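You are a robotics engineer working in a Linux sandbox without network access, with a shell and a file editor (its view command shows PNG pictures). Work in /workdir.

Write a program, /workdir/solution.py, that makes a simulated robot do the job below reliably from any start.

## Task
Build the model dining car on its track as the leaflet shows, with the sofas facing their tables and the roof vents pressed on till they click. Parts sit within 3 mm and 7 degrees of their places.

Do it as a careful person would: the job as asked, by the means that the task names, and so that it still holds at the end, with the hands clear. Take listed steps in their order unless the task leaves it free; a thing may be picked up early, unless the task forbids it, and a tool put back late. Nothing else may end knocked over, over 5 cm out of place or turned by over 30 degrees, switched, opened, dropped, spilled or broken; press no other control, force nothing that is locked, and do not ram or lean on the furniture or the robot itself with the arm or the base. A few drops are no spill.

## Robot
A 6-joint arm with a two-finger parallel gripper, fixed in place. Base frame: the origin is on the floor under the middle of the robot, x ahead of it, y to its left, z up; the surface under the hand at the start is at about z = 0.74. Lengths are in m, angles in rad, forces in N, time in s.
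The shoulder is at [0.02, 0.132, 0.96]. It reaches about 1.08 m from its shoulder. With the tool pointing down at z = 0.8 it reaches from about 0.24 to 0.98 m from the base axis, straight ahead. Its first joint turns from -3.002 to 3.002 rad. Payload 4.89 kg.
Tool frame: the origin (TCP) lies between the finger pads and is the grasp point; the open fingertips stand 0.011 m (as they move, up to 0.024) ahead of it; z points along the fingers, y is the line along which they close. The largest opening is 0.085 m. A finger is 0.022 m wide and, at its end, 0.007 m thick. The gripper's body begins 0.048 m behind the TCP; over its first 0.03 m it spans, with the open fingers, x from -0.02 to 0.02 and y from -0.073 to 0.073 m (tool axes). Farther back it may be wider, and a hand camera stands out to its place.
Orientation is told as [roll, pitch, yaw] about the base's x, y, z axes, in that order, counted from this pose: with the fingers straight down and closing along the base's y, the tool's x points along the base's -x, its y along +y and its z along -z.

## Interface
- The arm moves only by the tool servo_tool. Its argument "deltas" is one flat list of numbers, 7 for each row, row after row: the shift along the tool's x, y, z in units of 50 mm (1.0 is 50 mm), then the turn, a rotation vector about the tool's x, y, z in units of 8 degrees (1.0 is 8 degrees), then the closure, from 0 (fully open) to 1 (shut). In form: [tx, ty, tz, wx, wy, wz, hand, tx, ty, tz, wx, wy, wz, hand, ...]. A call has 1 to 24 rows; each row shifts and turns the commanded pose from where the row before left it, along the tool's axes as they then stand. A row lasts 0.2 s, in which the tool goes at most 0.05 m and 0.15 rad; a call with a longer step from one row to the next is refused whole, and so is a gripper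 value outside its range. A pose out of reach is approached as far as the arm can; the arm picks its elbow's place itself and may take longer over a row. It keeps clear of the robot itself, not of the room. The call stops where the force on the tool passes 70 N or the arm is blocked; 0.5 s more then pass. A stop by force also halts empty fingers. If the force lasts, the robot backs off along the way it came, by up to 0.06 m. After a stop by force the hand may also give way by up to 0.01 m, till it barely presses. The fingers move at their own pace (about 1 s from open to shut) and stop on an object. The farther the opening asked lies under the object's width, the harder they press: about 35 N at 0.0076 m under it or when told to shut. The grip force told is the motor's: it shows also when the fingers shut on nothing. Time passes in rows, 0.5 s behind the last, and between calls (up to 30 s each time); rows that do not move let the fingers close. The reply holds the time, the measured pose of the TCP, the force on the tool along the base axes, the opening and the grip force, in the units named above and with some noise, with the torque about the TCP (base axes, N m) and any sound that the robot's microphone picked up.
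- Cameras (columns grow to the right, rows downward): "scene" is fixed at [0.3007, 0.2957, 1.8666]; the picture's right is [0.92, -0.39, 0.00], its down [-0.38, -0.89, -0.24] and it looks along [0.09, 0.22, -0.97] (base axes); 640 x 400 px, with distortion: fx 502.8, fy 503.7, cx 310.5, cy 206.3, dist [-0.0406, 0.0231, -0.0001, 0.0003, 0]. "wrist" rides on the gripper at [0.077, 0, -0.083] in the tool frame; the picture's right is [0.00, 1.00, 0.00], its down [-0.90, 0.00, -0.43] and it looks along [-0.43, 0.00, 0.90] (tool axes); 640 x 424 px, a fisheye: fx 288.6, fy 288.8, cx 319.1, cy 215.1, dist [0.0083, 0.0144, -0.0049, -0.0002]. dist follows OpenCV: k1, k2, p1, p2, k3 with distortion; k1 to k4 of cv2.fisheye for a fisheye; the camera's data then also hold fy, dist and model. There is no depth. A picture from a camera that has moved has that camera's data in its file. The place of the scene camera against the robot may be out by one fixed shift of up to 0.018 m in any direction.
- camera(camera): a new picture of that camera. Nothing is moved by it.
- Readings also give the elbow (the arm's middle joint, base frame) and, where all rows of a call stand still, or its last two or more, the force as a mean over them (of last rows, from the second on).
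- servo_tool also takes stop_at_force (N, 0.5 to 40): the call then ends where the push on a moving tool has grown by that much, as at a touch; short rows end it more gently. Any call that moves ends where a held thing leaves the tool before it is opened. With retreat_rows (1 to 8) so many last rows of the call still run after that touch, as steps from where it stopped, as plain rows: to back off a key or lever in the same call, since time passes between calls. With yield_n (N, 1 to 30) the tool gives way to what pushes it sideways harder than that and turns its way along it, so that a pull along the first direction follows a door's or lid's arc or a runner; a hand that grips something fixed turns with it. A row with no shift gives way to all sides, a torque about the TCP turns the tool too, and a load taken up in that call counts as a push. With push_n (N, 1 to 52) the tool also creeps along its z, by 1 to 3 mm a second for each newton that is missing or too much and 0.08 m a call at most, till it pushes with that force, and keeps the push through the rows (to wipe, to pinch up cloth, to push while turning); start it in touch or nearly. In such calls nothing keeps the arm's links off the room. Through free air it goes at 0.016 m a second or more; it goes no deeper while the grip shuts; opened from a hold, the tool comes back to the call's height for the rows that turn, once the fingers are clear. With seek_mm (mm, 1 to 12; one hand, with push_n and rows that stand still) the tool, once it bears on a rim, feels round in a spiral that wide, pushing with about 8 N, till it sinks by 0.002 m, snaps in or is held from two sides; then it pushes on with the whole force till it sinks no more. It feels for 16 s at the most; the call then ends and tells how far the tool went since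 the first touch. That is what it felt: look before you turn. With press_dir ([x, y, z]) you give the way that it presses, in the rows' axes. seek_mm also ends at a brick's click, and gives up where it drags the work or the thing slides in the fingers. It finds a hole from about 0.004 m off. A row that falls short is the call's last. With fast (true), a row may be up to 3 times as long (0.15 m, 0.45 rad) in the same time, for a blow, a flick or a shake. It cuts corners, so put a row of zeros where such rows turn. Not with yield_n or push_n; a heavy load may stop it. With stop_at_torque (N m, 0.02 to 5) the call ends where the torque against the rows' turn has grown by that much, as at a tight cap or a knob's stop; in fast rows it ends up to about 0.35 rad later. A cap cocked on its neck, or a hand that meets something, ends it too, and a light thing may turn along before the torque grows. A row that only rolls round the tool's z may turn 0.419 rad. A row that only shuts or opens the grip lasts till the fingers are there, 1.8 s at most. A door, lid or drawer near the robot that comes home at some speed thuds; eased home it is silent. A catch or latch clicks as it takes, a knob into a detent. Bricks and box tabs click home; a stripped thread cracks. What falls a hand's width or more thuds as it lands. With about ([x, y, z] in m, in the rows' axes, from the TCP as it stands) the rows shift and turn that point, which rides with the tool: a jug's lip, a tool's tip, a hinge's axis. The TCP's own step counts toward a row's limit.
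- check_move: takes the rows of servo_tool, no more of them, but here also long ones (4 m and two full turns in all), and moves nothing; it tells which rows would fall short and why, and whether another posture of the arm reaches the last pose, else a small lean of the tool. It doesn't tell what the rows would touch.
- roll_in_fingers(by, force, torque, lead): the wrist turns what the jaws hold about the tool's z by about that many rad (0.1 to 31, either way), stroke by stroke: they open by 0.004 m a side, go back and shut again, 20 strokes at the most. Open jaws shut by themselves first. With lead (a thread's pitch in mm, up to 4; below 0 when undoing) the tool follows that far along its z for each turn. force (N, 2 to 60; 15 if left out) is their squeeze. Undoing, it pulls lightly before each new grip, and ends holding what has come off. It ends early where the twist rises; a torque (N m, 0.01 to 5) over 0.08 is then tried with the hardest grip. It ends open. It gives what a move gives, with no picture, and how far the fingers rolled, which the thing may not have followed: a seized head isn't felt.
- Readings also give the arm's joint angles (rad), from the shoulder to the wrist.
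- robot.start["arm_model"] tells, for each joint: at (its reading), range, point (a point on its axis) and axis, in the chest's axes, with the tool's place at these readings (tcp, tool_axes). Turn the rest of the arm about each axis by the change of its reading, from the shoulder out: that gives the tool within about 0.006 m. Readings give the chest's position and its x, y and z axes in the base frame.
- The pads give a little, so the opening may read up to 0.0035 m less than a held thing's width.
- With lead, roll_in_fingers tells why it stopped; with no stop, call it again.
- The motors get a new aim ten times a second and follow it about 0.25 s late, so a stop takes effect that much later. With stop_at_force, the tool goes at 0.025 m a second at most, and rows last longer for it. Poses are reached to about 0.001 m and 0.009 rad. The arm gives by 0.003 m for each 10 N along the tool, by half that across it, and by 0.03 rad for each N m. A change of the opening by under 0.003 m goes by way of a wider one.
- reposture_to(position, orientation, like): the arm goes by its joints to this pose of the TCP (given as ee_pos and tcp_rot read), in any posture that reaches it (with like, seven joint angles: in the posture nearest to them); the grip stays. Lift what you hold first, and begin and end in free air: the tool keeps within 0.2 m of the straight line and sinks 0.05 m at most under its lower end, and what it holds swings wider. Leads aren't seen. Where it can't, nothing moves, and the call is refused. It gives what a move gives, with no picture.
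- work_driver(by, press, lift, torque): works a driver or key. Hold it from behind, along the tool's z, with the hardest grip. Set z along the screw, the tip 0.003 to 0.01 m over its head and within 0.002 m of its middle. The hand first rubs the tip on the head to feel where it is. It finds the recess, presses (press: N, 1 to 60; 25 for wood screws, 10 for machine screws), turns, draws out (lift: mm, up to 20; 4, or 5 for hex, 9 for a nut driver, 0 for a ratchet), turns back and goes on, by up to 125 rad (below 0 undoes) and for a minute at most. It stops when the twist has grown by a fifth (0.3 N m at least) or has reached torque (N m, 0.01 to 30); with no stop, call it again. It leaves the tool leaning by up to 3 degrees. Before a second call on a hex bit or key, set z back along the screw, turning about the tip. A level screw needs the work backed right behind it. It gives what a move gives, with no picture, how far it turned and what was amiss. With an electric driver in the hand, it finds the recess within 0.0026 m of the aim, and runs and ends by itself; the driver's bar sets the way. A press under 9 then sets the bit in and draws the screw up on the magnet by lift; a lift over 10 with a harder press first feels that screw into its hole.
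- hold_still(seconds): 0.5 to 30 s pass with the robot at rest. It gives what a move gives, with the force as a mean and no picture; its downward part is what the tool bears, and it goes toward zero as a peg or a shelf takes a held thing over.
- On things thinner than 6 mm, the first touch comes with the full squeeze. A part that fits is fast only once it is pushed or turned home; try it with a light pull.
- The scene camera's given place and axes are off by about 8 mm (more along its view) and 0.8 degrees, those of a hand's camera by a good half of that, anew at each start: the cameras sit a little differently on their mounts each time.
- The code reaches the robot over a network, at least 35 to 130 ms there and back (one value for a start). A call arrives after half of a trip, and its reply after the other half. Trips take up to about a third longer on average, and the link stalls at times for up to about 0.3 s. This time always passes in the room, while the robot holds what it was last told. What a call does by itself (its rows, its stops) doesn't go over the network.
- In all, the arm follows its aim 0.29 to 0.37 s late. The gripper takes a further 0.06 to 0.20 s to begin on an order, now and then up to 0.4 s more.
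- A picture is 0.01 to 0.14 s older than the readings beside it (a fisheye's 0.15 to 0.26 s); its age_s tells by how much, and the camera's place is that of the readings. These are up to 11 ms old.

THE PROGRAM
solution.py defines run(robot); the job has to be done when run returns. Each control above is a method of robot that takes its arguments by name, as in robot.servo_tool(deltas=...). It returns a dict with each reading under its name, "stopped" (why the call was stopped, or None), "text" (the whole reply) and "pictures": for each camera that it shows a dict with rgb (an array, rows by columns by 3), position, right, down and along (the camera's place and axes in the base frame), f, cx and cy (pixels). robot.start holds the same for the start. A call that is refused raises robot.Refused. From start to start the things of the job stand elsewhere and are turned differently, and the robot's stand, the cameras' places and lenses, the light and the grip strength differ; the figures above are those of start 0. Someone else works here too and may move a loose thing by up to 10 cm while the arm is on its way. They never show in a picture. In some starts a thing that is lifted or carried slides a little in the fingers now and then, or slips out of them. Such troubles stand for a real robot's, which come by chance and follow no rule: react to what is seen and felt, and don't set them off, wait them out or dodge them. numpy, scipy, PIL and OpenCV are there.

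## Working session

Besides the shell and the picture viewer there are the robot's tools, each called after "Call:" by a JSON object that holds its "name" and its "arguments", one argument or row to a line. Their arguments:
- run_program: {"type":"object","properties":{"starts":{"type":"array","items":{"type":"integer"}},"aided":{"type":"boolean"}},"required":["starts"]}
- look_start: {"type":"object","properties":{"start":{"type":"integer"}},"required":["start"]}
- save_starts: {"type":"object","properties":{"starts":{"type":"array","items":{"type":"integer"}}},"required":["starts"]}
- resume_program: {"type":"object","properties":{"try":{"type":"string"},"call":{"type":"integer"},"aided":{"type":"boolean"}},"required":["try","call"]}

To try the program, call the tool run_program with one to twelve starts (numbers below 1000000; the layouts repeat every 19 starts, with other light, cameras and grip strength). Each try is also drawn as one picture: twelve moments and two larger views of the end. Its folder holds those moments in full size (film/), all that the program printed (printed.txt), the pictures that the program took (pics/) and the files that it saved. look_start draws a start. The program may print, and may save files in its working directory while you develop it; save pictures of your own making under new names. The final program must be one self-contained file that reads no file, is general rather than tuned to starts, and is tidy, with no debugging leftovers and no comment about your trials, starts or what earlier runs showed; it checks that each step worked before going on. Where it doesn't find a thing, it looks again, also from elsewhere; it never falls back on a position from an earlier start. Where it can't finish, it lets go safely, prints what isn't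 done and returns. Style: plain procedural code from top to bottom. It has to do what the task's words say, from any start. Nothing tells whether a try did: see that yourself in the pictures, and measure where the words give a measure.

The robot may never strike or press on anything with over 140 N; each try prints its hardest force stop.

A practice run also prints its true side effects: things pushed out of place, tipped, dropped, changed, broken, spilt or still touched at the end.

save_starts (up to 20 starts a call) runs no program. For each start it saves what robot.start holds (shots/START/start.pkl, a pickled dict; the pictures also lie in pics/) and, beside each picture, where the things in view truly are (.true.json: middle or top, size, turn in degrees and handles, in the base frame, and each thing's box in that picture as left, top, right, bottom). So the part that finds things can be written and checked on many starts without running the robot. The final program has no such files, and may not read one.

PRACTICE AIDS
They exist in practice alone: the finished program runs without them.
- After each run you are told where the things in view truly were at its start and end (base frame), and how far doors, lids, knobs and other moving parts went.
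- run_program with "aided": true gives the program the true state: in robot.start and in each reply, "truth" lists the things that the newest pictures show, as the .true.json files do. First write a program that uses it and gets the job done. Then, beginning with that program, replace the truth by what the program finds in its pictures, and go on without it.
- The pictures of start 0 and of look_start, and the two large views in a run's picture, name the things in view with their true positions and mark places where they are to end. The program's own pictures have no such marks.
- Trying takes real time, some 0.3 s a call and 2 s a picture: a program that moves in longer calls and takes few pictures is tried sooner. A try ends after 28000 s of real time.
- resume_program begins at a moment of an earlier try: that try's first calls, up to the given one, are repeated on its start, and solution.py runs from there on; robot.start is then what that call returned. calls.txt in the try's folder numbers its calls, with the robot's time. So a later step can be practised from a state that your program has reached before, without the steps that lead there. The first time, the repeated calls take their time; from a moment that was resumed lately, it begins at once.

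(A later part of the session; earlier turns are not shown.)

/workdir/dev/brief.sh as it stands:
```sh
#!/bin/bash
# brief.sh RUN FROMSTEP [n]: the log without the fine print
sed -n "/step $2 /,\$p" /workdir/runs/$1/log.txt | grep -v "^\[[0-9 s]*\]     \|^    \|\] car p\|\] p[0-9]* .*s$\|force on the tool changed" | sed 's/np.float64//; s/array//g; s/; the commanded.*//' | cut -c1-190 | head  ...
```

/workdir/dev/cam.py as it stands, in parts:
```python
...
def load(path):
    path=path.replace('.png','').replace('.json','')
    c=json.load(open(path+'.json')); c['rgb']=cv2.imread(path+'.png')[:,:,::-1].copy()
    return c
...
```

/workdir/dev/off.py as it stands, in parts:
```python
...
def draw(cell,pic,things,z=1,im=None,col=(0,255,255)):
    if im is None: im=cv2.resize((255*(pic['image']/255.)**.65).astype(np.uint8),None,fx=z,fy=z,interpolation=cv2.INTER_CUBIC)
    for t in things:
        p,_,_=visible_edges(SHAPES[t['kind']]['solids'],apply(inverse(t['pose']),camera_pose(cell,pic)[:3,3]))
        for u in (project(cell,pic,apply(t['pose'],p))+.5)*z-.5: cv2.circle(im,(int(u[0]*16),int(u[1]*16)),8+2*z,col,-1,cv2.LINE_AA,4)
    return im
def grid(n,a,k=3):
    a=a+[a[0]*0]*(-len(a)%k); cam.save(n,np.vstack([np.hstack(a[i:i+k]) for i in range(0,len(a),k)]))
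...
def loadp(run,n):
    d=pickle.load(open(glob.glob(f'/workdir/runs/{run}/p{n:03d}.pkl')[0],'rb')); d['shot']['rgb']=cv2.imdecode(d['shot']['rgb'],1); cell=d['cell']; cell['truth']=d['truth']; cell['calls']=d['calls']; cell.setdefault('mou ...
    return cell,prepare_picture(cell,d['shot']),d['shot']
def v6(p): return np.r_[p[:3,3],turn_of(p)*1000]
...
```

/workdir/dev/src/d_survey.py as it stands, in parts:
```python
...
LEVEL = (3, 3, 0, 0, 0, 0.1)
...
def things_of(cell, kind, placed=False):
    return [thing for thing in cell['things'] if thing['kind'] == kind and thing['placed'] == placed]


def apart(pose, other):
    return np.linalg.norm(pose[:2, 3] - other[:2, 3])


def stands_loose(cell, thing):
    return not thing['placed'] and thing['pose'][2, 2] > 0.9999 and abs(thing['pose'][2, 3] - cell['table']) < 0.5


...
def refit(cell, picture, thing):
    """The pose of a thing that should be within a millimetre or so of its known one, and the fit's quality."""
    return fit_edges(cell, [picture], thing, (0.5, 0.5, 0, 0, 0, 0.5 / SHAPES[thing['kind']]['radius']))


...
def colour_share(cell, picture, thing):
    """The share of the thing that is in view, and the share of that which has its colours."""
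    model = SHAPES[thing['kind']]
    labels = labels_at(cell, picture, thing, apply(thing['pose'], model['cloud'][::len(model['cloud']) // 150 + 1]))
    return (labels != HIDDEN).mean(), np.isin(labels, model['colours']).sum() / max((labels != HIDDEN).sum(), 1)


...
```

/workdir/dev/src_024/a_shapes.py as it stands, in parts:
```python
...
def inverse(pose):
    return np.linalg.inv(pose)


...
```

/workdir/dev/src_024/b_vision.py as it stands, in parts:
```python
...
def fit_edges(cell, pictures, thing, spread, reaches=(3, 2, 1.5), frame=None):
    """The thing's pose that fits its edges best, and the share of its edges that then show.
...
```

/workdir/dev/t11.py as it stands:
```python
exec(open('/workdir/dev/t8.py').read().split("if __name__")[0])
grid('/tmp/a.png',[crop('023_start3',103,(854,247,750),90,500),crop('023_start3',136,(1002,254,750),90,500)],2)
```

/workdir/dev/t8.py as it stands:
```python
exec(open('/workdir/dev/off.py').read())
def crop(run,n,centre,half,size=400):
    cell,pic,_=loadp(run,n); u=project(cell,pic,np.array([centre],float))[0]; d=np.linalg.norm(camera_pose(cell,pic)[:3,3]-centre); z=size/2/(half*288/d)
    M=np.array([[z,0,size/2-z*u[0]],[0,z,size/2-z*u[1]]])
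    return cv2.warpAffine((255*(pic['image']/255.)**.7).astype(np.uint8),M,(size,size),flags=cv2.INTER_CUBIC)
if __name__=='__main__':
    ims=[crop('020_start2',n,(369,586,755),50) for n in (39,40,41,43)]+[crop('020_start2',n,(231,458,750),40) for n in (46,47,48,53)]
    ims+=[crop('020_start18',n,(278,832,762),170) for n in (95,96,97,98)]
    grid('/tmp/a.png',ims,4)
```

```bash
cd /workdir; for s in 46:15 57:12 40:14 54:0 45:6 41:12 42:0 48:12; do echo "#### $s"; dev/brief.sh 025_start${s%:*} ${s#*:} 400 | grep -B7 "MISHAP.*\(taken\|askew\|failed\)" | grep -v "  at \[" | cut -c1-175 | head -48; done
```

```text
#### 46:15
[491 1250s] pick p115 gap 16.7 F [-0.24 -0.06 -0.12] [-0.42  0.   -0.4   0.    2.    0.  ] TRUE d [-0.2  0.6  0.2] yaw 105.0 tilt 0
[492 1254s] TEST DROP vent [606.19 305.46 840.57 -18.11] track [162.26 -70.23 100.2 ]
[493 1255s] SOUND thud
[494 1256s] MISHAP vent it slipped out of the fingers (next t24) tool [606.14 305.63 866.9  162.01] line ['insert', 'travel', 'partial', 'set_opening', 'g', 'g', 'follow', 'no
[504 1280s] LOCATE p116-119 34s [606.38 305.44 840.57 -17.99] -> (([606.1 , 306.18, 740.38, -98.85]), 'tilt 0', (1.8137713598019853), 'TRUE d [-0.1 -0.2 -0.8] yaw 66.0 tilt 0'
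[504 1280s] found vent [606.1  306.18 740.38 -98.85] tilt 0 TRUE d [-0.1 -0.2 -0.8] yaw 66.0 tilt 0
[504 1280s] grip of 24 0.2s ('fit', [51.0, -0.0], 17, 28, ([ 0.  ,  0.  , 26.72]), 'cost 1.4', 'stretch 514')
[510 1300s] MISHAP vent it could not be taken (next t25) tool [ 606.74  307.23  793.3  -129.69] line ['g', 'g', 'pick_up']
[521 1325s] LOCATE p121-124 39s [606.33 306.08 740.38  50.23] -> (([606.26, 305.92, 740.38, 139.72]), 'tilt 0', (1.7823422740129202), 'TRUE d [-0.3  0.1 -0.8] yaw 66.0 tilt 0'
[521 1325s] found vent [606.26 305.92 740.38 139.72] tilt 0 TRUE d [-0.3  0.1 -0.8] yaw 66.0 tilt 0
[521 1325s] grip of 24 0.6s ('fit', [80.0, 0.0], 17, 28, ([ 0.  ,  0.  , 26.72]), 'cost 6.9', 'stretch 514')
[527 1344s] MISHAP vent it could not be taken (next t26) tool [ 606.44  305.33  793.   -101.1 ] line ['g', 'g', 'pick_up']
[537 1367s] LOCATE p126-129 34s [606.13 305.56 740.38  78.9 ] -> (([606.5 , 306.2 , 740.38, 106.16]), 'tilt 0', (1.4497868504043254), 'TRUE d [-0.5 -0.2 -0.8] yaw 66.0 tilt 0'
[537 1367s] found vent [606.5  306.2  740.38 106.16] tilt 0 TRUE d [-0.5 -0.2 -0.8] yaw 66.0 tilt 0
[537 1367s] grip of 24 0.4s None
[537 1367s] grip of 2400 0.4s ('SHIFT', [46.0, 0.0], 17, np.int64(28), ([ 4.04, -0.  , 26.22]), 'cost 7.0', 'stretch 510')
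[543 1388s] MISHAP vent it could not be taken (next t27) tool [ 603.54  302.93  792.8  -134.51] line ['g', 'g', 'pick_up']
[552 1410s] LOCATE p131-134 30s [ 606.33  305.88  740.38 -134.52] -> (([606.29, 305.9 , 740.38, -84.25]), 'tilt 0', (1.8124411136148222), 'TRUE d [-0.3  0.1 -0.8] yaw 66.0 til
[552 1410s] found vent [606.29 305.9  740.38 -84.25] tilt 0 TRUE d [-0.3  0.1 -0.8] yaw 66.0 tilt 0
[552 1410s] grip of 24 0.2s ('fit', [66.0, -0.0], 17, 28, ([ 0.  ,  0.  , 26.72]), 'cost 1.5', 'stretch 514')
[558 1431s] MISHAP vent it could not be taken (next t28) tool [ 606.84  306.33  793.4  -114.51] line ['g', 'g', 'pick_up']
[568 1455s] LOCATE p136-139 37s [606.37 305.95 740.38  65.37] -> (([606.4 , 306.  , 740.38, 116.22]), 'tilt 0', (1.6453432908182295), 'TRUE d [-0.4 -0.  -0.8] yaw 66.0 tilt 0'
[568 1455s] found vent [606.4  306.   740.38 116.22] tilt 0 TRUE d [-0.4 -0.  -0.8] yaw 66.0 tilt 0
[568 1455s] grip of 24 0.7s None
[568 1455s] grip of 2400 2.3s ('SHIFT', [56.0, 0.0], 17, np.int64(28), ([ 4.04, -0.  , 26.22]), 'cost 7.2', 'stretch 510')
[574 1477s] MISHAP vent it could not be taken (next t29) tool [ 604.44  302.83  791.3  -124.19] line ['g', 'g', 'pick_up']
#### 57:12
[482 1364s] pick p118 gap 20.7 F [-0.02 -0.01  0.02] [0.29 0.   0.63 0.   0.24 0.  ] TRUE d [ 1.   0.4 -0.3] yaw -41.0 tilt 118
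[486 1376s] set down [362.37 716.13 765.24 -45.21] tilt 90 track [-250.59   97.37   24.71]
[500 1412s] LOCATE p121-124 40s [362.37 716.13 765.24 -45.21] -> (([355.59, 708.87, 770.08, 138.18]), 'tilt 123', (1.604830851501356), 'TRUE d [ 0.3  0.5 -1.5] yaw -42.0 tilt 
[500 1412s] found wall [355.59 708.87 770.08 138.18] tilt 123 TRUE d [ 0.3  0.5 -1.5] yaw -42.0 tilt 122
[500 1412s] grip of 88 0.5s ('SHIFT', [-222.0, 0.0], 20, 31, ([-86.  ,  18.02,  10.  ]), 'cost 4.6', 'stretch 568')
[503 1437s] MISHAP wall it could not be taken (next t24) tool [272.7  745.49 794.4  -41.92] line ['g', 'g', 'pick_up']
--
[527 1513s] MISHAP wall it could not be taken (next t25) tool [293.6  727.49 792.4  -42.72] line ['g', 'g', 'pick_up']
--
[636 1883s] level wall [ 0.    0.    1.06  0.    0.   -0.  ]
[637 1885s] hover [ 0.03 -0.38 51.7  -0.4  -2.7  -1.35] TRUE d [-0.  -0.4 -1. ] yaw -45.0 tilt 0
[643 1902s] lower -> -0.10
[646 1906s] CHECK p162 wall True vs seat [ 0.01 -0.36 -4.75] TRUE d [-0.1  0.6 -0.3] yaw -45.0 tilt 0
[646 1906s] ===== step 13 wall (0, -23.55, 53, 0) real 2449
[654 1924s] found wall [339.56 791.92 746.53 135.01] tilt 0 TRUE d [ 3.4  5.1 -0.3] yaw -42.0 tilt 0
[654 1924s] grip of 20 0.1s ('fit', [-225.0, 0.0], 4, 15, ([ 0.  ,  0.  , 55.19]), 'cost 1.3', 'stretch 734')
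[657 1930s] MISHAP wall it could not be taken (next t30) tool [339.2  791.59 828.3  -44.9 ] line ['g', 'g', 'pick_up']
#### 40:14
[474 1140s] set down [243.59 601.71 893.04 -31.86] tilt 90 track [-253.01  -16.73  152.38]
[475 1146s] SOUND thud
[498 1225s] LOCATE p102-111 155s [243.59 601.71 893.04 -31.86] -> None
[500 1243s] p112 [ 363.  363. 1045. -135.] 1.8s +roof(72,653,166|1.43)
[502 1249s] found roof [ 75.81 645.69 740.65 165.93] tilt 0 TRUE d [ 0.2 -0.7 -1. ] yaw -14.0 tilt 180
[502 1249s] grip of 20 0.1s ('fit', [-194.0, 0.0], 58, 69, ([ 0.  ,  0.  , 21.24]), 'cost 1.6', 'stretch 534')
[508 1261s] pick p114 gap 57.8 F [-0.09 -0.2   0.2 ] [0.3 0.  1.  0.  3.  0. ] TRUE d [ 0.2  0.4 -0. ] yaw -14.0 tilt 180
[512 1274s] MISHAP roof it sits askew in the fingers (next t22) tool [433.13 434.79 901.5  134.79] line ['insert', 'insert', 'g', 'measure_in_hand']
--
[537 1350s] set down [ 329.9   340.58  893.05 -147.36] tilt 90 track [  -7.28 -140.25  152.4 ]
[538 1355s] SOUND thud
[555 1408s] LOCATE p121-127 76s [ 329.9   340.58  893.05 -147.36] -> None
[557 1424s] p128 [ 363.  364. 1046. -135.] 1.9s +roof(457,215,135|1.92)
[560 1429s] found roof [457.32 216.38 740.65 134.91] tilt 0 TRUE d [-1.3 -1.4 -1. ] yaw 135.0 tilt 180
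[560 1429s] grip of 20 0.3s ('fit', [-45.0, 0.0], 58, 69, ([ 0.  ,  0.  , 21.24]), 'cost 1.0', 'stretch 335')
[567 1443s] pick p130 gap 57.8 F [ 0.   -0.23  0.2 ] [ 0.93  0.   -0.4   0.   -2.    0.  ] TRUE d [-0.2 -0.2 -1. ] yaw 135.0 tilt 180
[569 1447s] MISHAP roof it sits askew in the fingers (next t24) tool [434.93 433.69 899.9  135.08] line ['insert', 'insert', 'g', 'measure_in_hand']
--
[595 1522s] set down [ 329.4   341.63  893.52 -166.02] tilt 90 track [  -8.38 -139.87  152.86]
[596 1528s] SOUND thud
[613 1580s] LOCATE p137-143 70s [ 329.4   341.63  893.52 -166.02] -> None
[616 1596s] p144 [ 364.  364. 1046. -135.] 2.8s +roof(453,218,135|1.91)
[618 1600s] found roof [454.1  219.87 740.65 135.01] tilt 0 TRUE d [-1.1 -0.9 -1. ] yaw 135.0 tilt 180
[618 1600s] grip of 20 0.2s ('fit', [-45.0, 0.0], 58, 69, ([ 0.  ,  0.  , 21.24]), 'cost 1.0', 'stretch 334')
[626 1615s] pick p146 gap 58.4 F [ 0.07 -0.08  0.17] [ 0.15  0.   -0.4   0.    5.    0.  ] TRUE d [ 0.4  0.6 -0. ] yaw 135.0 tilt 180
[628 1619s] MISHAP roof it sits askew in the fingers (next t26) tool [433.13 434.59 900.   134.91] line ['insert', 'insert', 'g', 'measure_in_hand']
#### 54:0
[231 523s] hover [ 0.06  0.52  8.8  -4.05 -0.22  0.77] TRUE d [ 0.6  1.1 -0.8] yaw 90.0 tilt 0
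[233 528s] lower -> 0.10
[236 532s] CHECK p051 sofa True vs seat [0.53 0.41 1.23] TRUE d [ 0.8  0.5 -1. ] yaw 90.0 tilt 0
[236 532s] ===== step 8 sofa (-46, 0, 53, 3.141592653589793) real 677
[239 538s] found sofa [ 427.31 -134.3   740.61 -109.77] tilt 0 TRUE d [ 0.7  0.3 -1. ] yaw 70.0 tilt 0
[239 538s] grip of 12 0.1s ('fit', [70.0, 0.0], 36, 47, ([ 0.  ,  0.  , 25.92]), 'cost 1.9', 'stretch 272')
[246 553s] pick p053 gap 36.1 F [-0.05  0.    0.06] [-0.53  0.   -0.52  0.    3.    0.  ] TRUE d [1.5 0.2 0. ] yaw 70.0 tilt 0
[248 557s] MISHAP sofa it sits askew in the fingers (next t12) tool [564.08  52.24 835.3  -89.7 ] line ['insert', 'insert', 'g', 'measure_in_hand']
#### 45:6
[276 677s] found sofa [261.86 655.24 749.49 -84.88] tilt 90 TRUE d [-0.1 -0.8 -0.5] yaw -86.0 tilt 90
[276 677s] grip of 380 0.8s ('SHIFT', [30.0, 0.0], 29, np.int64(40), ([16.64,  4.18, 14.4 ]), 'cost 19.1', 'stretch 561')
[285 710s] pick p066 gap 28.8 F [-0.24  0.08 -0.11] [-0.1   0.   -0.73 -0.    2.01  0.  ] TRUE d [-0.   0.1 -0.5] yaw -94.0 tilt 90
[289 722s] set down [226.87 686.71 749.44 101.05] tilt 90 track [-274.55  -19.41    8.9 ]
[299 746s] LOCATE p067-070 50s [226.87 686.71 749.44 101.05] -> (([227.35, 686.84, 749.49,  25.4 ]), 'tilt 90', (1.8453736238629674), 'TRUE d [ 0.5 -0.6 -0.5] yaw -119.0 tilt 
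[299 746s] found sofa [227.35 686.84 749.49  25.4 ] tilt 90 TRUE d [ 0.5 -0.6 -0.5] yaw -119.0 tilt 90
[299 746s] grip of 380 0.4s ('SHIFT', [-250.0, 30.0], 36, (60.2), ([18.39,  0.  , 23.54]), 'cost 18.1', 'stretch 487')
[307 777s] MISHAP sofa it could not be taken (next t15) tool [243.1  658.95 783.7  -70.57] line ['g', 'g', 'pick_up']
[318 802s] LOCATE p072-075 49s [227.35 686.65 749.49  11.67] -> (([235.92, 709.75, 749.49, -31.35]), 'tilt 90', (1.854558571984957), 'TRUE d [-0.2 -1.  -0.5] yaw -129.0 tilt 9
[318 802s] found sofa [235.92 709.75 749.49 -31.35] tilt 90 TRUE d [-0.2 -1.  -0.5] yaw -129.0 tilt 90
[318 802s] grip of 380 0.2s ('SHIFT', [-260.0, 30.0], 36, (60.2), ([18.39,  0.  , 23.54]), 'cost 17.9', 'stretch 500')
[327 836s] MISHAP sofa it could not be taken (next t16) tool [248.4  679.65 782.4  -79.9 ] line ['g', 'g', 'pick_up']
#### 41:12
[386 971s] level wall [ 0.01  0.   -1.66 -0.    0.    0.  ]
[387 973s] hover [ 0.12  0.37 51.8   2.16 -5.7   0.35] TRUE d [ 0.   0.8 -0.7] yaw -90.0 tilt 1
[393 989s] lower -> 0.10
[396 994s] CHECK p086 wall True vs seat [-0.13 -1.61  2.04] TRUE d [ 1.   0.7 -0.9] yaw -90.0 tilt 0
[396 994s] ===== step 13 wall (0, -23.55, 53, 0) real 1280
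[404 1011s] found wall [837.17 431.99 747.08  90.54] tilt 0 TRUE d [ 2.8  1.  -0.9] yaw -90.0 tilt 8
[404 1011s] grip of 20 0.1s ('fit', [-269.0, -0.0], 4, 15, ([ 0.  ,  0.  , 55.19]), 'cost 1.2', 'stretch 784')
[411 1023s] MISHAP wall it could not be taken (next t19) tool [837.51 432.51 844.5  -89.82] line ['g', 'g', 'pick_up']
#### 42:0
[179 389s] lower -> 0.20
[182 393s] CHECK p040 sofa True vs seat [-0.22  0.14  6.85] TRUE d [-0.2  0.6 -0.9] yaw 135.0 tilt 0
[182 393s] ===== step 7 sofa (98, 0, 53, 3.141592653589793) real 503
[185 400s] found sofa [865.04 357.11 740.46 -57.16] tilt 0 TRUE d [-1.   0.9 -0.9] yaw 123.0 tilt 0
[185 400s] grip of 12 0.0s ('fit', [-57.0, -0.0], 36, 47, ([ 0.  ,  0.  , 25.92]), 'cost 1.3', 'stretch 772')
[191 413s] pick p042 gap 36.0 F [-0.22 -0.17  0.22] [-0.09  0.    0.22  0.    1.    0.  ] TRUE d [-0.3  0.8  0.1] yaw 122.0 tilt 0
[192 417s] TEST DROP sofa [777.49 375.35 803.56 -10.83] track [333.58 149.95  63.1 ]
[194 420s] MISHAP sofa test drop failed (next t09) tool [777.51 375.11 830.   169.11] line ['insert', 'travel', 'partial']
--
[392 934s] STOPPED stopped in row 1: the held thing left the tool
[395 940s] MISHAP wall it could not be taken (next t17) tool [368.21 813.01 797.8  -65.06] line ['g', 'g', 'pick_up']
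#### 48:12
[381 892s] MISHAP wall it could not be taken (next t17) tool [196.42 652.69 786.8  -61.4 ] line ['g', 'g', 'pick_up']
```

```bash
cd /workdir; export OMP_NUM_THREADS=1; dev/brief.sh 025_start40 14 200 | grep -v "^\[[0-9 s]*\] p[0-9]" | cut -c1-200 | head -60; sed -n '/^\[392 /,/^\[396 /p' runs/025_start42/log.txt | cut -c1-200; grep -B12 "MISHAP.*taken" runs/025_start48/log.txt | cut -c1-200;  grep -B5 "MISHAP.*taken" runs/025_start41/log.txt | cut -c1-200
```

```text
[413 962s] ===== step 14 roof (0, 0, 103, 0) real 1198
[416 969s] found roof [525.17 526.6  740.65 146.95] tilt 0 TRUE d [-0.2  0.4 -0. ] yaw -33.0 tilt 0
[416 969s] grip of 20 0.8s ('fit', [-33.0, -0.0], 58, 69, ([ 0.  ,  0.  , 21.24]), 'cost 1.2', 'stretch 591')
[423 983s] pick p091 gap 57.9 F [-0.21  0.02  0.19] [-0.52  0.   -0.1   0.   -1.    0.  ] TRUE d [ 0.9  0.5 -0. ] yaw -33.0 tilt 0
[424 986s] TEST DROP roof [461.81 462.   879.65 138.46] track [  0.07  38.87 139.  ]
[426 989s] MISHAP roof it slipped out of the fingers (next t19) tool [461.43 462.49 900.8  138.46] line ['insert', 'travel', 'partial', 'set_opening', 'g', 'g', 'follow', 'note_reading', 'no
[435 1012s] LOCATE p092-095 47s [461.81 462.1  879.65 138.46] -> (([510.66, 539.26, 755.42, 152.67]), 'tilt 180', (1.8735067156593073), 'TRUE d [ 0.3 -0.3 -1. ] yaw -27.0 tilt 180')
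[435 1012s] found roof [510.66 539.26 755.42 152.67] tilt 180 TRUE d [ 0.3 -0.3 -1. ] yaw -27.0 tilt 180
[435 1012s] grip of 35 0.2s ('SHIFT', [-27.0, 30.0], 58, np.int64(69), ([ 0.16,  0.  , -9.4 ]), 'cost 10.6', 'stretch 574')
[446 1045s] pick p096 gap 58.0 F [-0.16  0.09  0.04] [-0.6   0.    0.67  0.   -1.99  0.  ] TRUE d [ 0.4 -0.3 -0. ] yaw -27.0 tilt 180
[451 1061s] set down [527.29 546.22 893.28 112.93] tilt 90 track [-13.22 144.73 152.63]
[461 1086s] LOCATE p097-100 79s [527.29 546.22 893.28 112.93] -> (([359.77, 587.83, 770.06, 167.51]), 'tilt 172', (1.7139715979715748), 'TRUE d [ 1.  -0.1 -0.8] yaw -12.0 tilt 171')
[461 1086s] found roof [359.77 587.83 770.06 167.51] tilt 172 TRUE d [ 1.  -0.1 -0.8] yaw -12.0 tilt 171
[461 1086s] grip of 67 1.6s ('SHIFT', [-12.0, 30.0], 58, np.int64(69), ([50.12,  0.  , -2.  ]), 'cost 14.7', 'stretch 549')
[468 1121s] pick p101 gap 57.8 F [-0.04 -0.01  0.18] [-0.33  0.    0.67  0.    3.43  0.  ] TRUE d [ 1.   0.2 -0.8] yaw -12.0 tilt 171
[468 1121s] way out [28.98 -7.76  0.  ]
[469 1124s] DRAWN OUT [-20.67  20.62   2.35]
[474 1140s] set down [243.59 601.71 893.04 -31.86] tilt 90 track [-253.01  -16.73  152.38]
[475 1146s] SOUND thud
[498 1225s] LOCATE p102-111 155s [243.59 601.71 893.04 -31.86] -> None
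[502 1249s] found roof [ 75.81 645.69 740.65 165.93] tilt 0 TRUE d [ 0.2 -0.7 -1. ] yaw -14.0 tilt 180
[502 1249s] grip of 20 0.1s ('fit', [-194.0, 0.0], 58, 69, ([ 0.  ,  0.  , 21.24]), 'cost 1.6', 'stretch 534')
[508 1261s] pick p114 gap 57.8 F [-0.09 -0.2   0.2 ] [0.3 0.  1.  0.  3.  0. ] TRUE d [ 0.2  0.4 -0. ] yaw -14.0 tilt 180
[512 1274s] MISHAP roof it sits askew in the fingers (next t22) tool [433.13 434.79 901.5  134.79] line ['insert', 'insert', 'g', 'measure_in_hand']
[516 1287s] set down [334.28 334.71 740.55 134.91] tilt 0 track [  -0.04 -141.31   -0.1 ]
[526 1311s] LOCATE p116-119 42s [334.28 334.71 740.55 134.91] -> (([334.46, 335.01, 755.42, -45.3 ]), 'tilt 180', (2.062396250492261), 'TRUE d [ 0.5 -0.  -1. ] yaw 135.0 tilt 180')
[526 1311s] found roof [334.46 335.01 755.42 -45.3 ] tilt 180 TRUE d [ 0.5 -0.  -1. ] yaw 135.0 tilt 180
[526 1311s] grip of 35 0.3s ('SHIFT', [-225.0, 30.0], 58, np.int64(69), ([ 0.16,  0.  , -9.4 ]), 'cost 11.5', 'stretch 322')
[532 1335s] pick p120 gap 57.9 F [-0.03 -0.11  0.08] [0.06 0.   1.1  0.   0.   0.  ] TRUE d [ 0.7  0.1 -0. ] yaw 135.0 tilt 180
[537 1350s] set down [ 329.9   340.58  893.05 -147.36] tilt 90 track [  -7.28 -140.25  152.4 ]
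[538 1355s] SOUND thud
[555 1408s] LOCATE p121-127 76s [ 329.9   340.58  893.05 -147.36] -> None
[560 1429s] found roof [457.32 216.38 740.65 134.91] tilt 0 TRUE d [-1.3 -1.4 -1. ] yaw 135.0 tilt 180
[560 1429s] grip of 20 0.3s ('fit', [-45.0, 0.0], 58, 69, ([ 0.  ,  0.  , 21.24]), 'cost 1.0', 'stretch 335')
[567 1443s] pick p130 gap 57.8 F [ 0.   -0.23  0.2 ] [ 0.93  0.   -0.4   0.   -2.    0.  ] TRUE d [-0.2 -0.2 -1. ] yaw 135.0 tilt 180
[569 1447s] MISHAP roof it sits askew in the fingers (next t24) tool [434.93 433.69 899.9  135.08] line ['insert', 'insert', 'g', 'measure_in_hand']
[573 1460s] set down [334.95 336.11 740.55 135.08] tilt 0 track [  -0.55 -139.85   -0.1 ]
[583 1485s] LOCATE p132-135 33s [334.95 336.11 740.55 135.08] -> (([334.94, 336.02, 755.42, -44.72]), 'tilt 180', (1.8883868100691976), 'TRUE d [ 0.1  1.  -1. ] yaw 135.0 tilt 180')
[583 1485s] found roof [334.94 336.02 755.42 -44.72] tilt 180 TRUE d [ 0.1  1.  -1. ] yaw 135.0 tilt 180
[583 1485s] grip of 35 0.1s ('SHIFT', [-225.0, 30.0], 58, np.int64(69), ([ 0.16,  0.  , -9.4 ]), 'cost 11.5', 'stretch 325')
[590 1508s] pick p136 gap 57.9 F [ 0.02 -0.25 -0.01] [-0.    0.   -0.14  0.   -0.    0.  ] TRUE d [ 0.1  0.2 -1. ] yaw 135.0 tilt 180
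[595 1522s] set down [ 329.4   341.63  893.52 -166.02] tilt 90 track [  -8.38 -139.87  152.86]
[596 1528s] SOUND thud
[613 1580s] LOCATE p137-143 70s [ 329.4   341.63  893.52 -166.02] -> None
[618 1600s] found roof [454.1  219.87 740.65 135.01] tilt 0 TRUE d [-1.1 -0.9 -1. ] yaw 135.0 tilt 180
[618 1600s] grip of 20 0.2s ('fit', [-45.0, 0.0], 58, 69, ([ 0.  ,  0.  , 21.24]), 'cost 1.0', 'stretch 334')
[626 1615s] pick p146 gap 58.4 F [ 0.07 -0.08  0.17] [ 0.15  0.   -0.4   0.    5.    0.  ] TRUE d [ 0.4  0.6 -0. ] yaw 135.0 tilt 180
[628 1619s] MISHAP roof it sits askew in the fingers (next t26) tool [433.13 434.59 900.   134.91] line ['insert', 'insert', 'g', 'measure_in_hand']
[632 1632s] set down [335.29 335.36 740.55 135.31] tilt 0 track [   0.22 -140.13   -0.1 ]
[643 1658s] LOCATE p148-151 31s [335.29 335.36 740.55 135.31] -> (([334.96, 335.22, 755.42, -44.64]), 'tilt 180', (1.859422367704846), 'TRUE d [ 0.   0.8 -1. ] yaw 135.0 tilt 180')
[643 1658s] found roof [334.96 335.22 755.42 -44.64] tilt 180 TRUE d [ 0.   0.8 -1. ] yaw 135.0 tilt 180
[643 1658s] grip of 35 0.1s ('SHIFT', [-225.0, 30.0], 58, np.int64(69), ([ 0.16,  0.  , -9.4 ]), 'cost 11.5', 'stretch 325')
[651 1680s] pick p152 gap 57.9 F [-1.04  0.06  2.23] [0.27 0.   0.4  0.   0.   0.  ] TRUE d [ 0.1 -0.  -1. ] yaw 135.0 tilt 180
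[656 1696s] set down [330.12 339.9  893.28 134.99] tilt 90 track [  -6.65 -140.59  152.63]
[661 1710s] SOUND thud
[667 1722s] LOCATE p153-156 38s [330.12 339.9  893.28 134.99] -> (([258.48, 469.08, 740.65, -61.39]), 'tilt 0', (1.9787011243572215), 'TRUE d [ 0.5 -0.1 -0. ] yaw -62.0 tilt 0')
[667 1722s] found roof [258.48 469.08 740.65 -61.39] tilt 0 TRUE d [ 0.5 -0.1 -0. ] yaw -62.0 tilt 0
[667 1722s] grip of 20 0.2s ('fit', [-241.0, 0.0], 58, 69, ([20.  ,  0.  , 21.24]), 'cost 4.2', 'stretch 381')
[673 1747s] pick p157 gap 58.1 F [-0.12 -0.02  0.31] [-0.44  0.    0.1   0.    0.    0.  ] TRUE d [ 0.8 -0.1 -0. ] yaw -62.0 tilt 0
[676 1757s] in hand p158 [-0.    0.08 -0.03 -0.06  1.73 -1.17] gap 58.1  TRUE d [0.41 0.51 0.35] tilt 0
[392 934s] STOPPED stopped in row 1: the held thing left the tool; the commanded pose is now the measured one [0.1, -2.1, 9.0]
[393 937s]   at [368.51 813.11 787.9  -65.12] [-245.   -0.] F [ 0.64 -0.19  4.79] gap 0.0 False
[394 939s]   at [368.41 813.01 787.4  -65.06] [-245.   -0.] F [ 0.01 -0.11  0.17] gap 60.5 True
[395 940s]   at [368.21 813.01 797.8  -65.06] [-245.   -0.] F [0.03 0.11 0.17] gap 60.5 True
[395 940s] MISHAP wall it could not be taken (next t17) tool [368.21 813.01 797.8  -65.06] line ['g', 'g', 'pick_up']
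[399 947s] car p083 floor [ 0.11 -0.06 -0.23] end [-0.14 -0.08 -3.66]
[402 955s] car p084 floor [-0.22  0.15 -0.01] end [-0.18 -0.05 -2.  ]
[412 982s] p088 [384. 793. 975. -22.] 1.4s
[412 982s] p088 [384. 793. 975. -22.] 1.8s
[412 982s] p088 [384. 793. 975. -22.] 1.6s
[412 982s] LOCATE p085-088 111s [344.5  802.13 762.54 114.85] -> (array([327.21, 793.08, 762.33, -65.14]), 'tilt 91', np.float64(1.4978826885733638), 'TRUE d [-0.7  0.5  0. ] yaw -65.0 tilt 90')
[412 982s] found wall [327.21 793.08 762.33 -65.14] tilt 91 TRUE d [-0.7  0.5  0. ] yaw -65.0 tilt 90
[412 982s] grip of 106 1.4s ('SHIFT', [-245.0, -0.0], 49.6, 60.6, array([ 0.  , 19.64, 24.8 ]), 'cost -1.3', 'stretch 749')
[413 1007s]   at [383.71 792.91 974.8  -22.21] [-202.    8.] F [ 0.28 -0.12 -0.14] gap 60.5 True
[414 1010s]   at [351.71 806.11 792.7  -65.24] [-245.   -0.] F [0.04 0.   0.09] gap 60.5 True
[415 1012s]   at [350.11 804.31 793.   -65.24] [-245.   -0.] F [-0.32  0.   -0.07] gap 60.5 True
[417 1013s]   at [349.01 804.21 792.9  -65.24] [-245.   -0.] F [-0.2   0.05 -0.06] gap 60.5 True
[418 1015s]   at [348.91 803.11 782.3  -65.24] [-245.   -0.] F [ 0.   -0.09 -0.19] gap 60.5 True
[419 1016s]   at [348.91 803.11 782.3  -65.24] [-245.   -0.] F [-0.14  0.05 -0.05] gap 60.5 True
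[420 1018s]   at [348.81 802.91 781.4  -65.24] [-245.   -0.] F [ 0.03 -0.1   0.15] gap 60.5 True
[421 1019s]   at [349.11 803.81 781.5  -65.24] [-245.   -0.] F [-0.06  0.15 -0.04] gap 60.5 True
[422 1021s]   at [349.11 803.81 781.7  -65.24] [-245.   -0.] F [ 0.22 -0.15  0.21] gap 49.6 True
[422 1021s] pick p089 gap 49.6 F [ 0.22 -0.15  0.21] [0.01 0.   0.07 0.   0.7  0.  ] TRUE d [-0.2  0.2  0. ] yaw -65.0 tilt 90
[425 1035s] STOPPED stopped in row 18: the force on the tool changed by as much as was asked; the commanded pose now lies on the row's line, as far along as the tool got [0.5, 0.0, 1.3]
[427 1038s] set down [297.76 811.57 762.39 -41.37] tilt 90 track [-314.09  119.19   21.93]
[431 1048s] car p090 floor [ 0.17 -0.21  0.87] end [-0.02 -0.08  0.57]
[435 1057s] car p091 floor [-0.18  0.41 -0.1 ] end [ 0.01 -0.25  0.18]
[443 1080s] p095 [313. 789. 975.  -7.] 1.8s
[443 1080s] p095 [313. 789. 975.  -7.] 1.4s
[443 1080s] p095 [313. 789. 975.  -7.] 1.7s
[443 1080s] LOCATE p092-095 94s [297.76 811.57 762.39 -41.37] -> (array([298.18, 812.02, 761.41, -41.46]), 'tilt 89', np.float64(1.5626733783393074), 'TRUE d [-0.8  0.6  0.3] yaw 139.0 tilt 90')
[443 1080s] found wall [298.18 812.02 761.41 -41.46] tilt 89 TRUE d [-0.8  0.6  0.3] yaw 139.0 tilt 90
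[443 1080s] grip of 106 0.2s ('SCOOP', [-221.0, -0.0], 4, 27, array([ 0.  ,  0.  , 60.79]), 'cost -27.5', 'stretch 572')
[444 1104s]   at [312.71 788.71 974.9   -7.02] [-187.    9.] F [-0.08  0.02 -0.17] gap 27.0 True
[445 1108s]   at [255.91 764.11 789.5  -41.23] [-221.   -0.] F [-0.05  0.09 -0.02] gap 27.0 True
[447 1110s]   at [254.81 764.31 789.5  -41.23] [-221.   -0.] F [ 0.47 -0.28  0.08] gap 27.0 True
[448 1113s]   at [263.71 773.91 775.8  -41.23] [-221.   -0.] F [-0.07 -0.02  0.02] gap 27.0 True
[449 1114s]   at [263.61 773.81 774.7  -41.69] [-222.   -0.] F [0.12 0.21 0.  ] gap 27.0 True
[450 1116s]   at [263.81 773.91 775.6  -41.69] [-222.   -0.] F [ 0.01 -0.14 -0.14] gap 27.0 True
[451 1117s]   at [269.11 779.71 804.9  -41.69] [-221.   -1.] F [-0.15  0.05 -0.14] gap 3.8 True
[452 1118s]   at [269.11 779.71 804.9  -41.69] [-221.   -1.] F [ 0.07 -0.19 -0.23] gap 3.8 True
[452 1118s] pick p096 gap 3.8 F [ 0.07 -0.19 -0.23] [-0.31  0.    0.38  0.   -6.63  0.  ] TRUE d [ 4.9  5.5 17.3] yaw 139.0 tilt 46
[456 1131s] in hand p097 [ 0.    0.09 -0.   -0.12 -0.14 -0.1 ] gap 3.8  TRUE d [ 0.79 -0.44 -0.08] tilt 0
[456 1131s] car p097 floor [ 0.06 -0.1   0.52]
[457 1134s]      [-0.12  5.96 59.56 -0.12 -2.23  0.37] F [ 0.25  0.2  -0.36] M [0.01 0.03 0.04] 
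[458 1137s]      [-0.17  4.9  49.46 -0.11 -7.23  2.37] F [-0.85  0.71  0.5 ] M [ 0.04 -0.04 -0.01] stop
[459 1139s]      [ 0.82  5.32 54.6  -0.11 -7.23  2.37] F [ 0.32 -0.04 -0.49] M [ 0.01 -0.   -0.01] 
[459 1139s] level wall [ 0.01  0.   -0.54  0.   -0.    0.  ]
[460 1140s] hover [ 0.02  0.57 51.4   0.87  5.77  2.37] TRUE d [-0.4  0.2 -0.7] yaw -45.0 tilt 1
[461 1142s]      [-0.05  0.5  51.4   0.87  5.77  2.37] F [-0.08 -0.07 -0.37] M [0.02 0.01 0.03] 
[462 1145s]      [-0.05  0.36 47.8   0.87  5.77  2.37] F [ 0.25 -0.04 -0.44] M [ 0.03 -0.    0.01] 
[463 1148s]      [-1.19  0.64 44.1   1.88  4.77  0.38] F [ 0.02  0.06 -0.19] M [-0.01 -0.01 -0.04] 
[464 1151s]      [ 0.22  0.35 23.9   1.87  4.77  2.38] F [-0.3  -0.38 -0.18] M [-0.03 -0.01 -0.02] 
[465 1154s]      [-1.26  0.85  9.2   1.87  4.77  2.38] F [-0.04  0.17 -0.23] M [0.02 0.04 0.  ] 
[466 1157s]      [ 0.58  0.2   0.4   2.88 -2.23  2.39] F [-0.07 -0.07 -0.7 ] M [-0.01 -0.03  0.02] stop
[466 1157s] lower -> 0.40
[469 1161s] car p098 floor [ 0.16  0.39 -0.47]
[469 1161s] CHECK p098 wall True vs seat [ 0.08 -0.09  2.26] TRUE d [-0.9  0.8 -0.3] yaw -45.0 tilt 0
[469 1161s] ===== step 14 roof (0, 0, 103, 0) real 1512
[472 1168s] p099 [ 573.  556.  950. -136.] 4.5s
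[472 1168s] found roof [570.81 551.65 740.46 148.63] tilt 0 TRUE d [-0.8  0.3  0.2] yaw -31.0 tilt 0
[472 1168s] grip of 20 0.6s ('fit', [-31.0, 0.0], 58, 69, array([ 0.  ,  0.  , 21.24]), 'cost 1.2', 'stretch 641')
[479 1183s] pick p100 gap 58.0 F [-0.07  0.08  0.35] [ 0.67  0.   -0.61  0.   -0.    0.  ] TRUE d [-0.7  1.6  0.2] yaw -31.0 tilt 0
[480 1187s] TEST DROP roof [ 528.35  535.94  854.86 -159.03] track [ 43.86  87.34 114.4 ]
[482 1190s] MISHAP roof it slipped out of the fingers (next t20) tool [ 528.91  536.21  875.5  -159.09] line ['insert', 'travel', 'partial', 'set_opening', 'g', 'g', 'follow', 'note_reading', 'note_re
[492 1214s] p104 [575. 561. 992.  -4.] 1.6s
[492 1214s] p104 [575. 561. 992.  -4.] 1.0s
[492 1214s] p104 [575. 561. 992.  -4.] 0.9s
[492 1214s] LOCATE p101-104 80s [ 528.31  536.03  854.86 -159.09] -> (array([547.51, 555.12, 801.79,  11.52]), 'tilt 24', np.float64(1.9012244495937605), 'TRUE d [-0.7  0.8 -0.5] yaw 12.0 tilt 25')
[492 1214s] found roof [547.51 555.12 801.79  11.52] tilt 24 TRUE d [-0.7  0.8 -0.5] yaw 12.0 tilt 25
[492 1214s] grip of 20 0.2s ('fit', [16.0, -22.0], 58, 69, array([ 0.  ,  0.  , 21.24]), 'cost 0.4', 'stretch 756')
[502 1253s] pick p105 gap 58.1 F [-0.12 -0.08  0.1 ] [0.13 0.   0.48 0.   1.41 0.  ] TRUE d [-1.3  0.5 -0.5] yaw 12.0 tilt 25
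[504 1258s] in hand p106 [0.   0.03 0.03 0.02 1.09 3.15] gap 58.1  TRUE d [ 1.72 -0.64  0.2 ] tilt 1
[504 1258s] car p106
[505 1261s] hover [ 0.17 -0.26 27.18  1.98  5.5  -3.34] TRUE d [-1.4  1.  -1. ] yaw -45.0 tilt 1
[506 1263s]      [ 0.17 -0.26 27.18  1.98  5.5  -3.34] F [-0.16  0.07 -1.06] M [-0.01  0.02  0.01] 
[507 1266s]      [ 0.17 -0.26 23.38  1.98  5.5  -3.34] F [-0.05 -0.02 -1.14] M [ 0.01  0.   -0.01] 
[508 1268s]      [ 0.1   0.12 18.98 -0.   -4.5   0.66] F [ 0.12 -0.5  -1.29] M [-0.01 -0.05  0.07] 
[509 1271s]      [-0.58 -0.23 14.28 -0.01 -2.5  -1.34] F [-0.16  0.11 -1.23] M [ 0.01 -0.02  0.03] 
[510 1273s]      [ 0.41 -0.23  9.78 -0.01 -2.5  -1.34] F [ 0.16 -0.58 -1.13] M [-0.03  0.03  0.04] 
[511 1277s]      [-0.81 -0.26  0.68  1.99 -1.5  -2.34] F [0.07 0.21 0.7 ] M [ 0.06  0.04 -0.03] stop
[511 1277s] lower -> 0.68
[514 1281s] car p107 floor [-0.02 -0.16 -0.97]
[514 1281s] CHECK p107 roof True vs seat [-0.67  0.13 -0.42] TRUE d [-0.9  1.2 -0.8] yaw -45.0 tilt 0
[514 1281s] ===== step 15 vent (137.5, 0, 118, 0) real 1719
[518 1288s] p108 [ 442.  250.  845. -150.] 1.4s
[518 1288s] found vent [442.16 249.58 740.46   0.1 ] tilt 0 TRUE d [-1.2  0.4 -0.9] yaw -61.0 tilt 0
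[518 1288s] grip of 24 0.0s ('fit', [30.0, 0.0], 17, 28, array([ 0.  ,  0.  , 26.72]), 'cost 0.2', 'stretch 340')
[524 1298s] pick p109 gap 16.9 F [0.02 0.01 0.22] [-0.11  0.    0.01 -0.   -6.99  0.  ] TRUE d [-1.1  0.1  0.1] yaw -61.0 tilt 0
[527 1306s] in hand p110 [ 0.07  0.12  0.   -0.07  0.07 -0.  ] gap 16.9  TRUE d [-1.02 -0.13  0.02] tilt 0
[527 1306s] car p110 floor [-0.22  0.14  1.23] end [0.28 0.74 9.46]
[529 1310s] hover [ 0.17  0.28 12.1   1.94 -3.07  4.97] TRUE d [ 0.2 -0.3 -0. ] yaw 44.0 tilt 0
[530 1312s]      [ 0.17  0.28 12.1   1.94 -3.07  4.97] F [-0.05  0.23 -0.12] M [ 0.01  0.   -0.05] 
[531 1314s]      [ 0.17  0.14  6.5   1.94 -3.07  4.97] F [-0.42 -0.28 -0.2 ] M [ 0.   -0.01  0.01] stop
[532 1316s]      [ 0.1   0.06  6.4   1.94 -3.07  4.97] F [-0.    0.42 -0.4 ] M [-0.03  0.01  0.02] stop
[533 1318s]      [-0.04  0.06  6.3   1.94 -3.07  4.97] F [-1.06  0.64  0.6 ] M [ 0.01  0.01 -0.  ] stop
[533 1318s] lower -> 6.30
[535 1319s] in hand p111 [ 0.03  0.07  0.   -0.03  0.01 -0.  ] gap 16.9  TRUE d [-0.61  0.43 -0.27] tilt 0
[535 1319s] car p111 floor [ 0.03 -0.19 -0.91] end [-0.07 -0.28  0.24]
[536 1322s] hover [-0.06  0.18 12.1  -3.1   2.92 -2.15] TRUE d [-0.4  0.8 -0. ] yaw 44.0 tilt 0
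[537 1323s]      [-0.06  0.18 12.2  -3.1   2.92 -2.15] F [-0.07  0.11 -0.05] M [ 0.01  0.01 -0.02] 
[538 1328s] SOUND snap
[538 1328s]      [-0.84 -0.01  0.2  -2.1   2.91 -2.15] F [-0.42 -0.57 -0.1 ] M [0.06 0.   0.03] stop
[538 1328s] lower -> 0.20
[538 1328s] lower -> 1.00
[540 1332s] ===== step 16 vent (-137.5, 0, 118, 0) real 1785
[543 1339s] p112 [ 572.  208.  847. -160.] 0.5s
[543 1339s] found vent [573.01 207.73 740.46   3.66] tilt 0 TRUE d [-39.  201.3 118.1] yaw 44.0 tilt 0
[543 1339s] grip of 24 0.0s ('fit', [4.0, 0.0], 17, 28, array([ 0.  ,  0.  , 26.72]), 'cost 0.1', 'stretch 440')
[551 1352s] pick p113 gap 17.1 F [-0.21 -0.28  0.15] [ 0.66  0.    0.61  0.   -1.    0.  ] TRUE d [-39.2 200.8 118.1] yaw 44.0 tilt 0
[554 1360s] in hand p114 [ 0.11  0.02  0.   -0.03  0.09  0.01] gap 17.1  TRUE d [-274.39    1.26   19.85] tilt 0
[554 1360s] car p114 floor [-0.1  -0.23  1.46] bogie [0.07 0.01 0.64] end [ 0.05 -0.37 -6.6 ]
[557 1365s] hover [ 0.5   0.05 12.    0.03 -2.91 -2.02] TRUE d [ 194.  -193.1  -11.9] yaw 44.0 tilt 0
[558 1367s]      [ 0.5   0.05 12.    0.03 -2.91 -2.02] F [-0.08  0.11 -0.08] M [ 0.01 -0.01 -0.01] 
[559 1371s] SOUND snap
[559 1371s]      [-0.05 -0.21  0.5  -1.97 -0.9  -2.02] F [0.07 0.21 0.4 ] M [-0.08  0.01 -0.  ] stop
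[559 1371s] lower -> 0.50
[559 1371s] lower -> 1.00
[562 1377s] fix [-2.53 -3.76 -0.73  3.83  3.39 -7.92] [ 0.31 -0.49  0.  ] [ 76.85  -0.1  -83.16] table 740.46 real 1841
    bogie [514.78 426.   761.46 -45.  ] 1.74 True
    bogie [356.7  584.24 761.46 -45.08] 1.53 True
    counter [436.97 504.9  793.46 -45.04] 1.90 True
    empty_rack [306.39 820.46 740.46 138.25] 1.74 True
    end [339.45 602.51 793.46 -45.33] 1.88 True
    end [534.41 407.85 793.46 135.55] 1.89 True
    floor [436.92 505.25 783.46 -44.98] 1.69 True
    leaflet [605.57 687.87 740.46 -42.5 ] 0.81 True
    roof [437.32 505.24 843.46 -45.08] 1.90 True
    sofa [469.26 472.16 793.46 -45.12] 1.94 True
    sofa [367.65 574.14 793.46 -45.04] 1.91 True
    sofa [404.52 537.52 793.46 134.86] 1.75 True
    sofa [506.23 435.38 793.46 134.88] 1.79 True
    table [487.83 453.53 793.46 -45.07] 1.70 True
    table [386.2  555.93 793.46 -45.13] 1.83 True
    track [435.58 505.19 740.46 -45.  ] 1.53 True
    vent [534.28 408.01 858.46 -45.06] 1.78 True
    vent [339.65 602.44 858.46 -44.98] 1.78 True
    wall [420.55 488.44 793.46 134.77] 1.74 True
    wall [453.92 522.07 793.46 135.06] 1.56 True
[372 853s] p082 [227. 673. 975.  23.] 0.9s
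[372 853s] LOCATE p079-082 60s [233.37 678.14 808.55 -65.01] -> (array([223.25, 668.59, 760.7 , 118.8 ]), 'tilt 102', np.float64(1.5432737149353786), 'TRUE d [-0.8  0.8 -0.7] yaw -61.0 tilt 100')
[372 853s] found wall [223.25 668.59 760.7  118.8 ] tilt 102 TRUE d [-0.8  0.8 -0.7] yaw -61.0 tilt 100
[372 853s] grip of 88 1.3s ('SHIFT', [-242.0, 4.0], 49.6, 60.6, array([ 0.  , 19.64, 24.8 ]), 'cost -4.5', 'stretch 514')
[373 878s]   at [227.02 672.59 974.7   23.01] [-157.    9.] F [-0.07  0.09 -0.06] gap 60.7 True
[374 883s]   at [198.82 651.09 784.8  -60.88] [-242.    4.] F [ 0.07  0.46 -0.31] gap 60.7 True
[375 884s]   at [197.62 652.09 785.8  -60.88] [-242.    4.] F [ 0.11 -0.49 -0.19] gap 60.7 True
[377 886s]   at [196.42 652.69 786.8  -61.4 ] [-242.    4.] F [0.09 0.13 0.04] gap 60.7 True
[378 887s]   at [198.02 654.59 775.7  -61.4 ] [-242.    4.] F [-0.14  0.08  0.17] gap 60.7 True
[379 889s]   at [197.82 654.79 775.5  -61.4 ] [-242.    3.] F [-0.4  -0.36  1.35] gap 0.1 True
[380 891s]   at [197.82 654.79 775.6  -61.4 ] [-242.    3.] F [-0.23  0.02 -0.12] gap 60.5 True
[381 892s]   at [196.42 652.69 786.8  -61.4 ] [-242.    3.] F [-0.16 -0.18  0.06] gap 60.5 True
[381 892s] MISHAP wall it could not be taken (next t17) tool [196.42 652.69 786.8  -61.4 ] line ['g', 'g', 'pick_up']
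[402 1007s] car p088 end [ 0.02 -0.65 -0.4 ] floor [ 0.06  0.05 -0.65]
[404 1011s] p089 [ 836.  432.  940. -153.] 0.8s
[404 1011s] found wall [837.17 431.99 747.08  90.54] tilt 0 TRUE d [ 2.8  1.  -0.9] yaw -90.0 tilt 8
[404 1011s] grip of 20 0.1s ('fit', [-269.0, -0.0], 4, 15, array([ 0.  ,  0.  , 55.19]), 'cost 1.2', 'stretch 784')
[410 1022s] STOPPED stopped in row 6: the force on the tool changed by as much as was asked; the commanded pose now lies on the row's line, as far along as the tool got [-0.3, -0.3, 0.2]
[411 1023s] MISHAP wall it could not be taken (next t19) tool [837.51 432.51 844.5  -89.82] line ['g', 'g', 'pick_up']
```

```bash
cd /workdir; export OMP_NUM_THREADS=1; cat > /tmp/c.py <<'E'
exec(open('/workdir/dev/t8.py').read().split("if __name__")[0])
def calls_pic(run,call):
    for f in sorted(glob.glob(f'/workdir/runs/{run}/p*.pkl')):
        if pickle.load(open(f,'rb'))['calls']>call: return int(f[-7:-4])-1
ims=[]
for run,call,kind in (('025_start46',510,'vent'),('025_start46',527,'vent'),('025_start54',248,'sofa'),('025_start57',503,'wall'),('025_start57',657,'wall'),('025_start41',411,'wall'),('025_start45',307,'sofa'),('025_start48',381,'wall'),('025_start42',395,'wall')):
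    n=calls_pic(run,call); cell,pic,_=loadp(run,n)
    t=cell['held'] or min(things_of(cell,kind),key=lambda t:apart(t['pose'],cell['tool']))
    loose=stands_loose(cell,t)
    pose,q=fit_edges(cell,[pic],t,LEVEL,(6,3,1.5)) if loose else refit(cell,pic,t)
    print(run,n,kind,loose,round(q,2),colour_share(cell,pic,t),v6(inverse(t['pose'])@pose))
    im=draw(cell,pic,[t]); cv2.putText(im,f'{run[4:]} p{n}',(10,20),0,.6,(255,255,0),2); ims.append(im)
grid('/tmp/a.png',ims,3)
E
python /tmp/c.py
```

```text
025_start46 120 vent True 0.87 (np.float64(1.0), np.float64(0.7261904761904762)) [  0.07  -0.24  -0.    -0.     0.   -16.1 ]
025_start46 125 vent True 0.82 (np.float64(1.0), np.float64(0.7023809523809523)) [ -0.38   0.06   0.    -0.    -0.   -14.2 ]
025_start54 54 sofa False 0.34 (np.float64(0.6549295774647887), np.float64(0.978494623655914)) [-0.39  0.07 -0.   -0.01 -0.    8.93]
025_start57 125 wall False 0.34 (np.float64(0.2097902097902098), np.float64(0.5666666666666667)) [-0.46 -0.98 -0.    0.    0.    6.53]
025_start57 166 wall False 0.28 (np.float64(0.4125874125874126), np.float64(0.22033898305084745)) [-0.11  0.44 -0.   -0.    0.    4.27]
025_start41 90 wall False 0.45 (np.float64(0.3356643356643357), np.float64(0.625)) [ 0.   -0.    0.    0.    0.   -5.83]
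025_start45 71 sofa False 0.99 (np.float64(1.0), np.float64(0.8873239436619719)) [-0.    0.13  0.13 -0.72 -0.   -0.  ]
025_start48 83 wall False 0.63 (np.float64(0.5524475524475524), np.float64(0.5569620253164557)) [-0.16  0.16  0.81  0.28 -4.23  0.88]
025_start42 82 wall False 0.75 (np.float64(0.6713286713286714), np.float64(0.8020833333333334)) [ 0.31 -0.01 -0.42  0.   -1.35  0.05]
```

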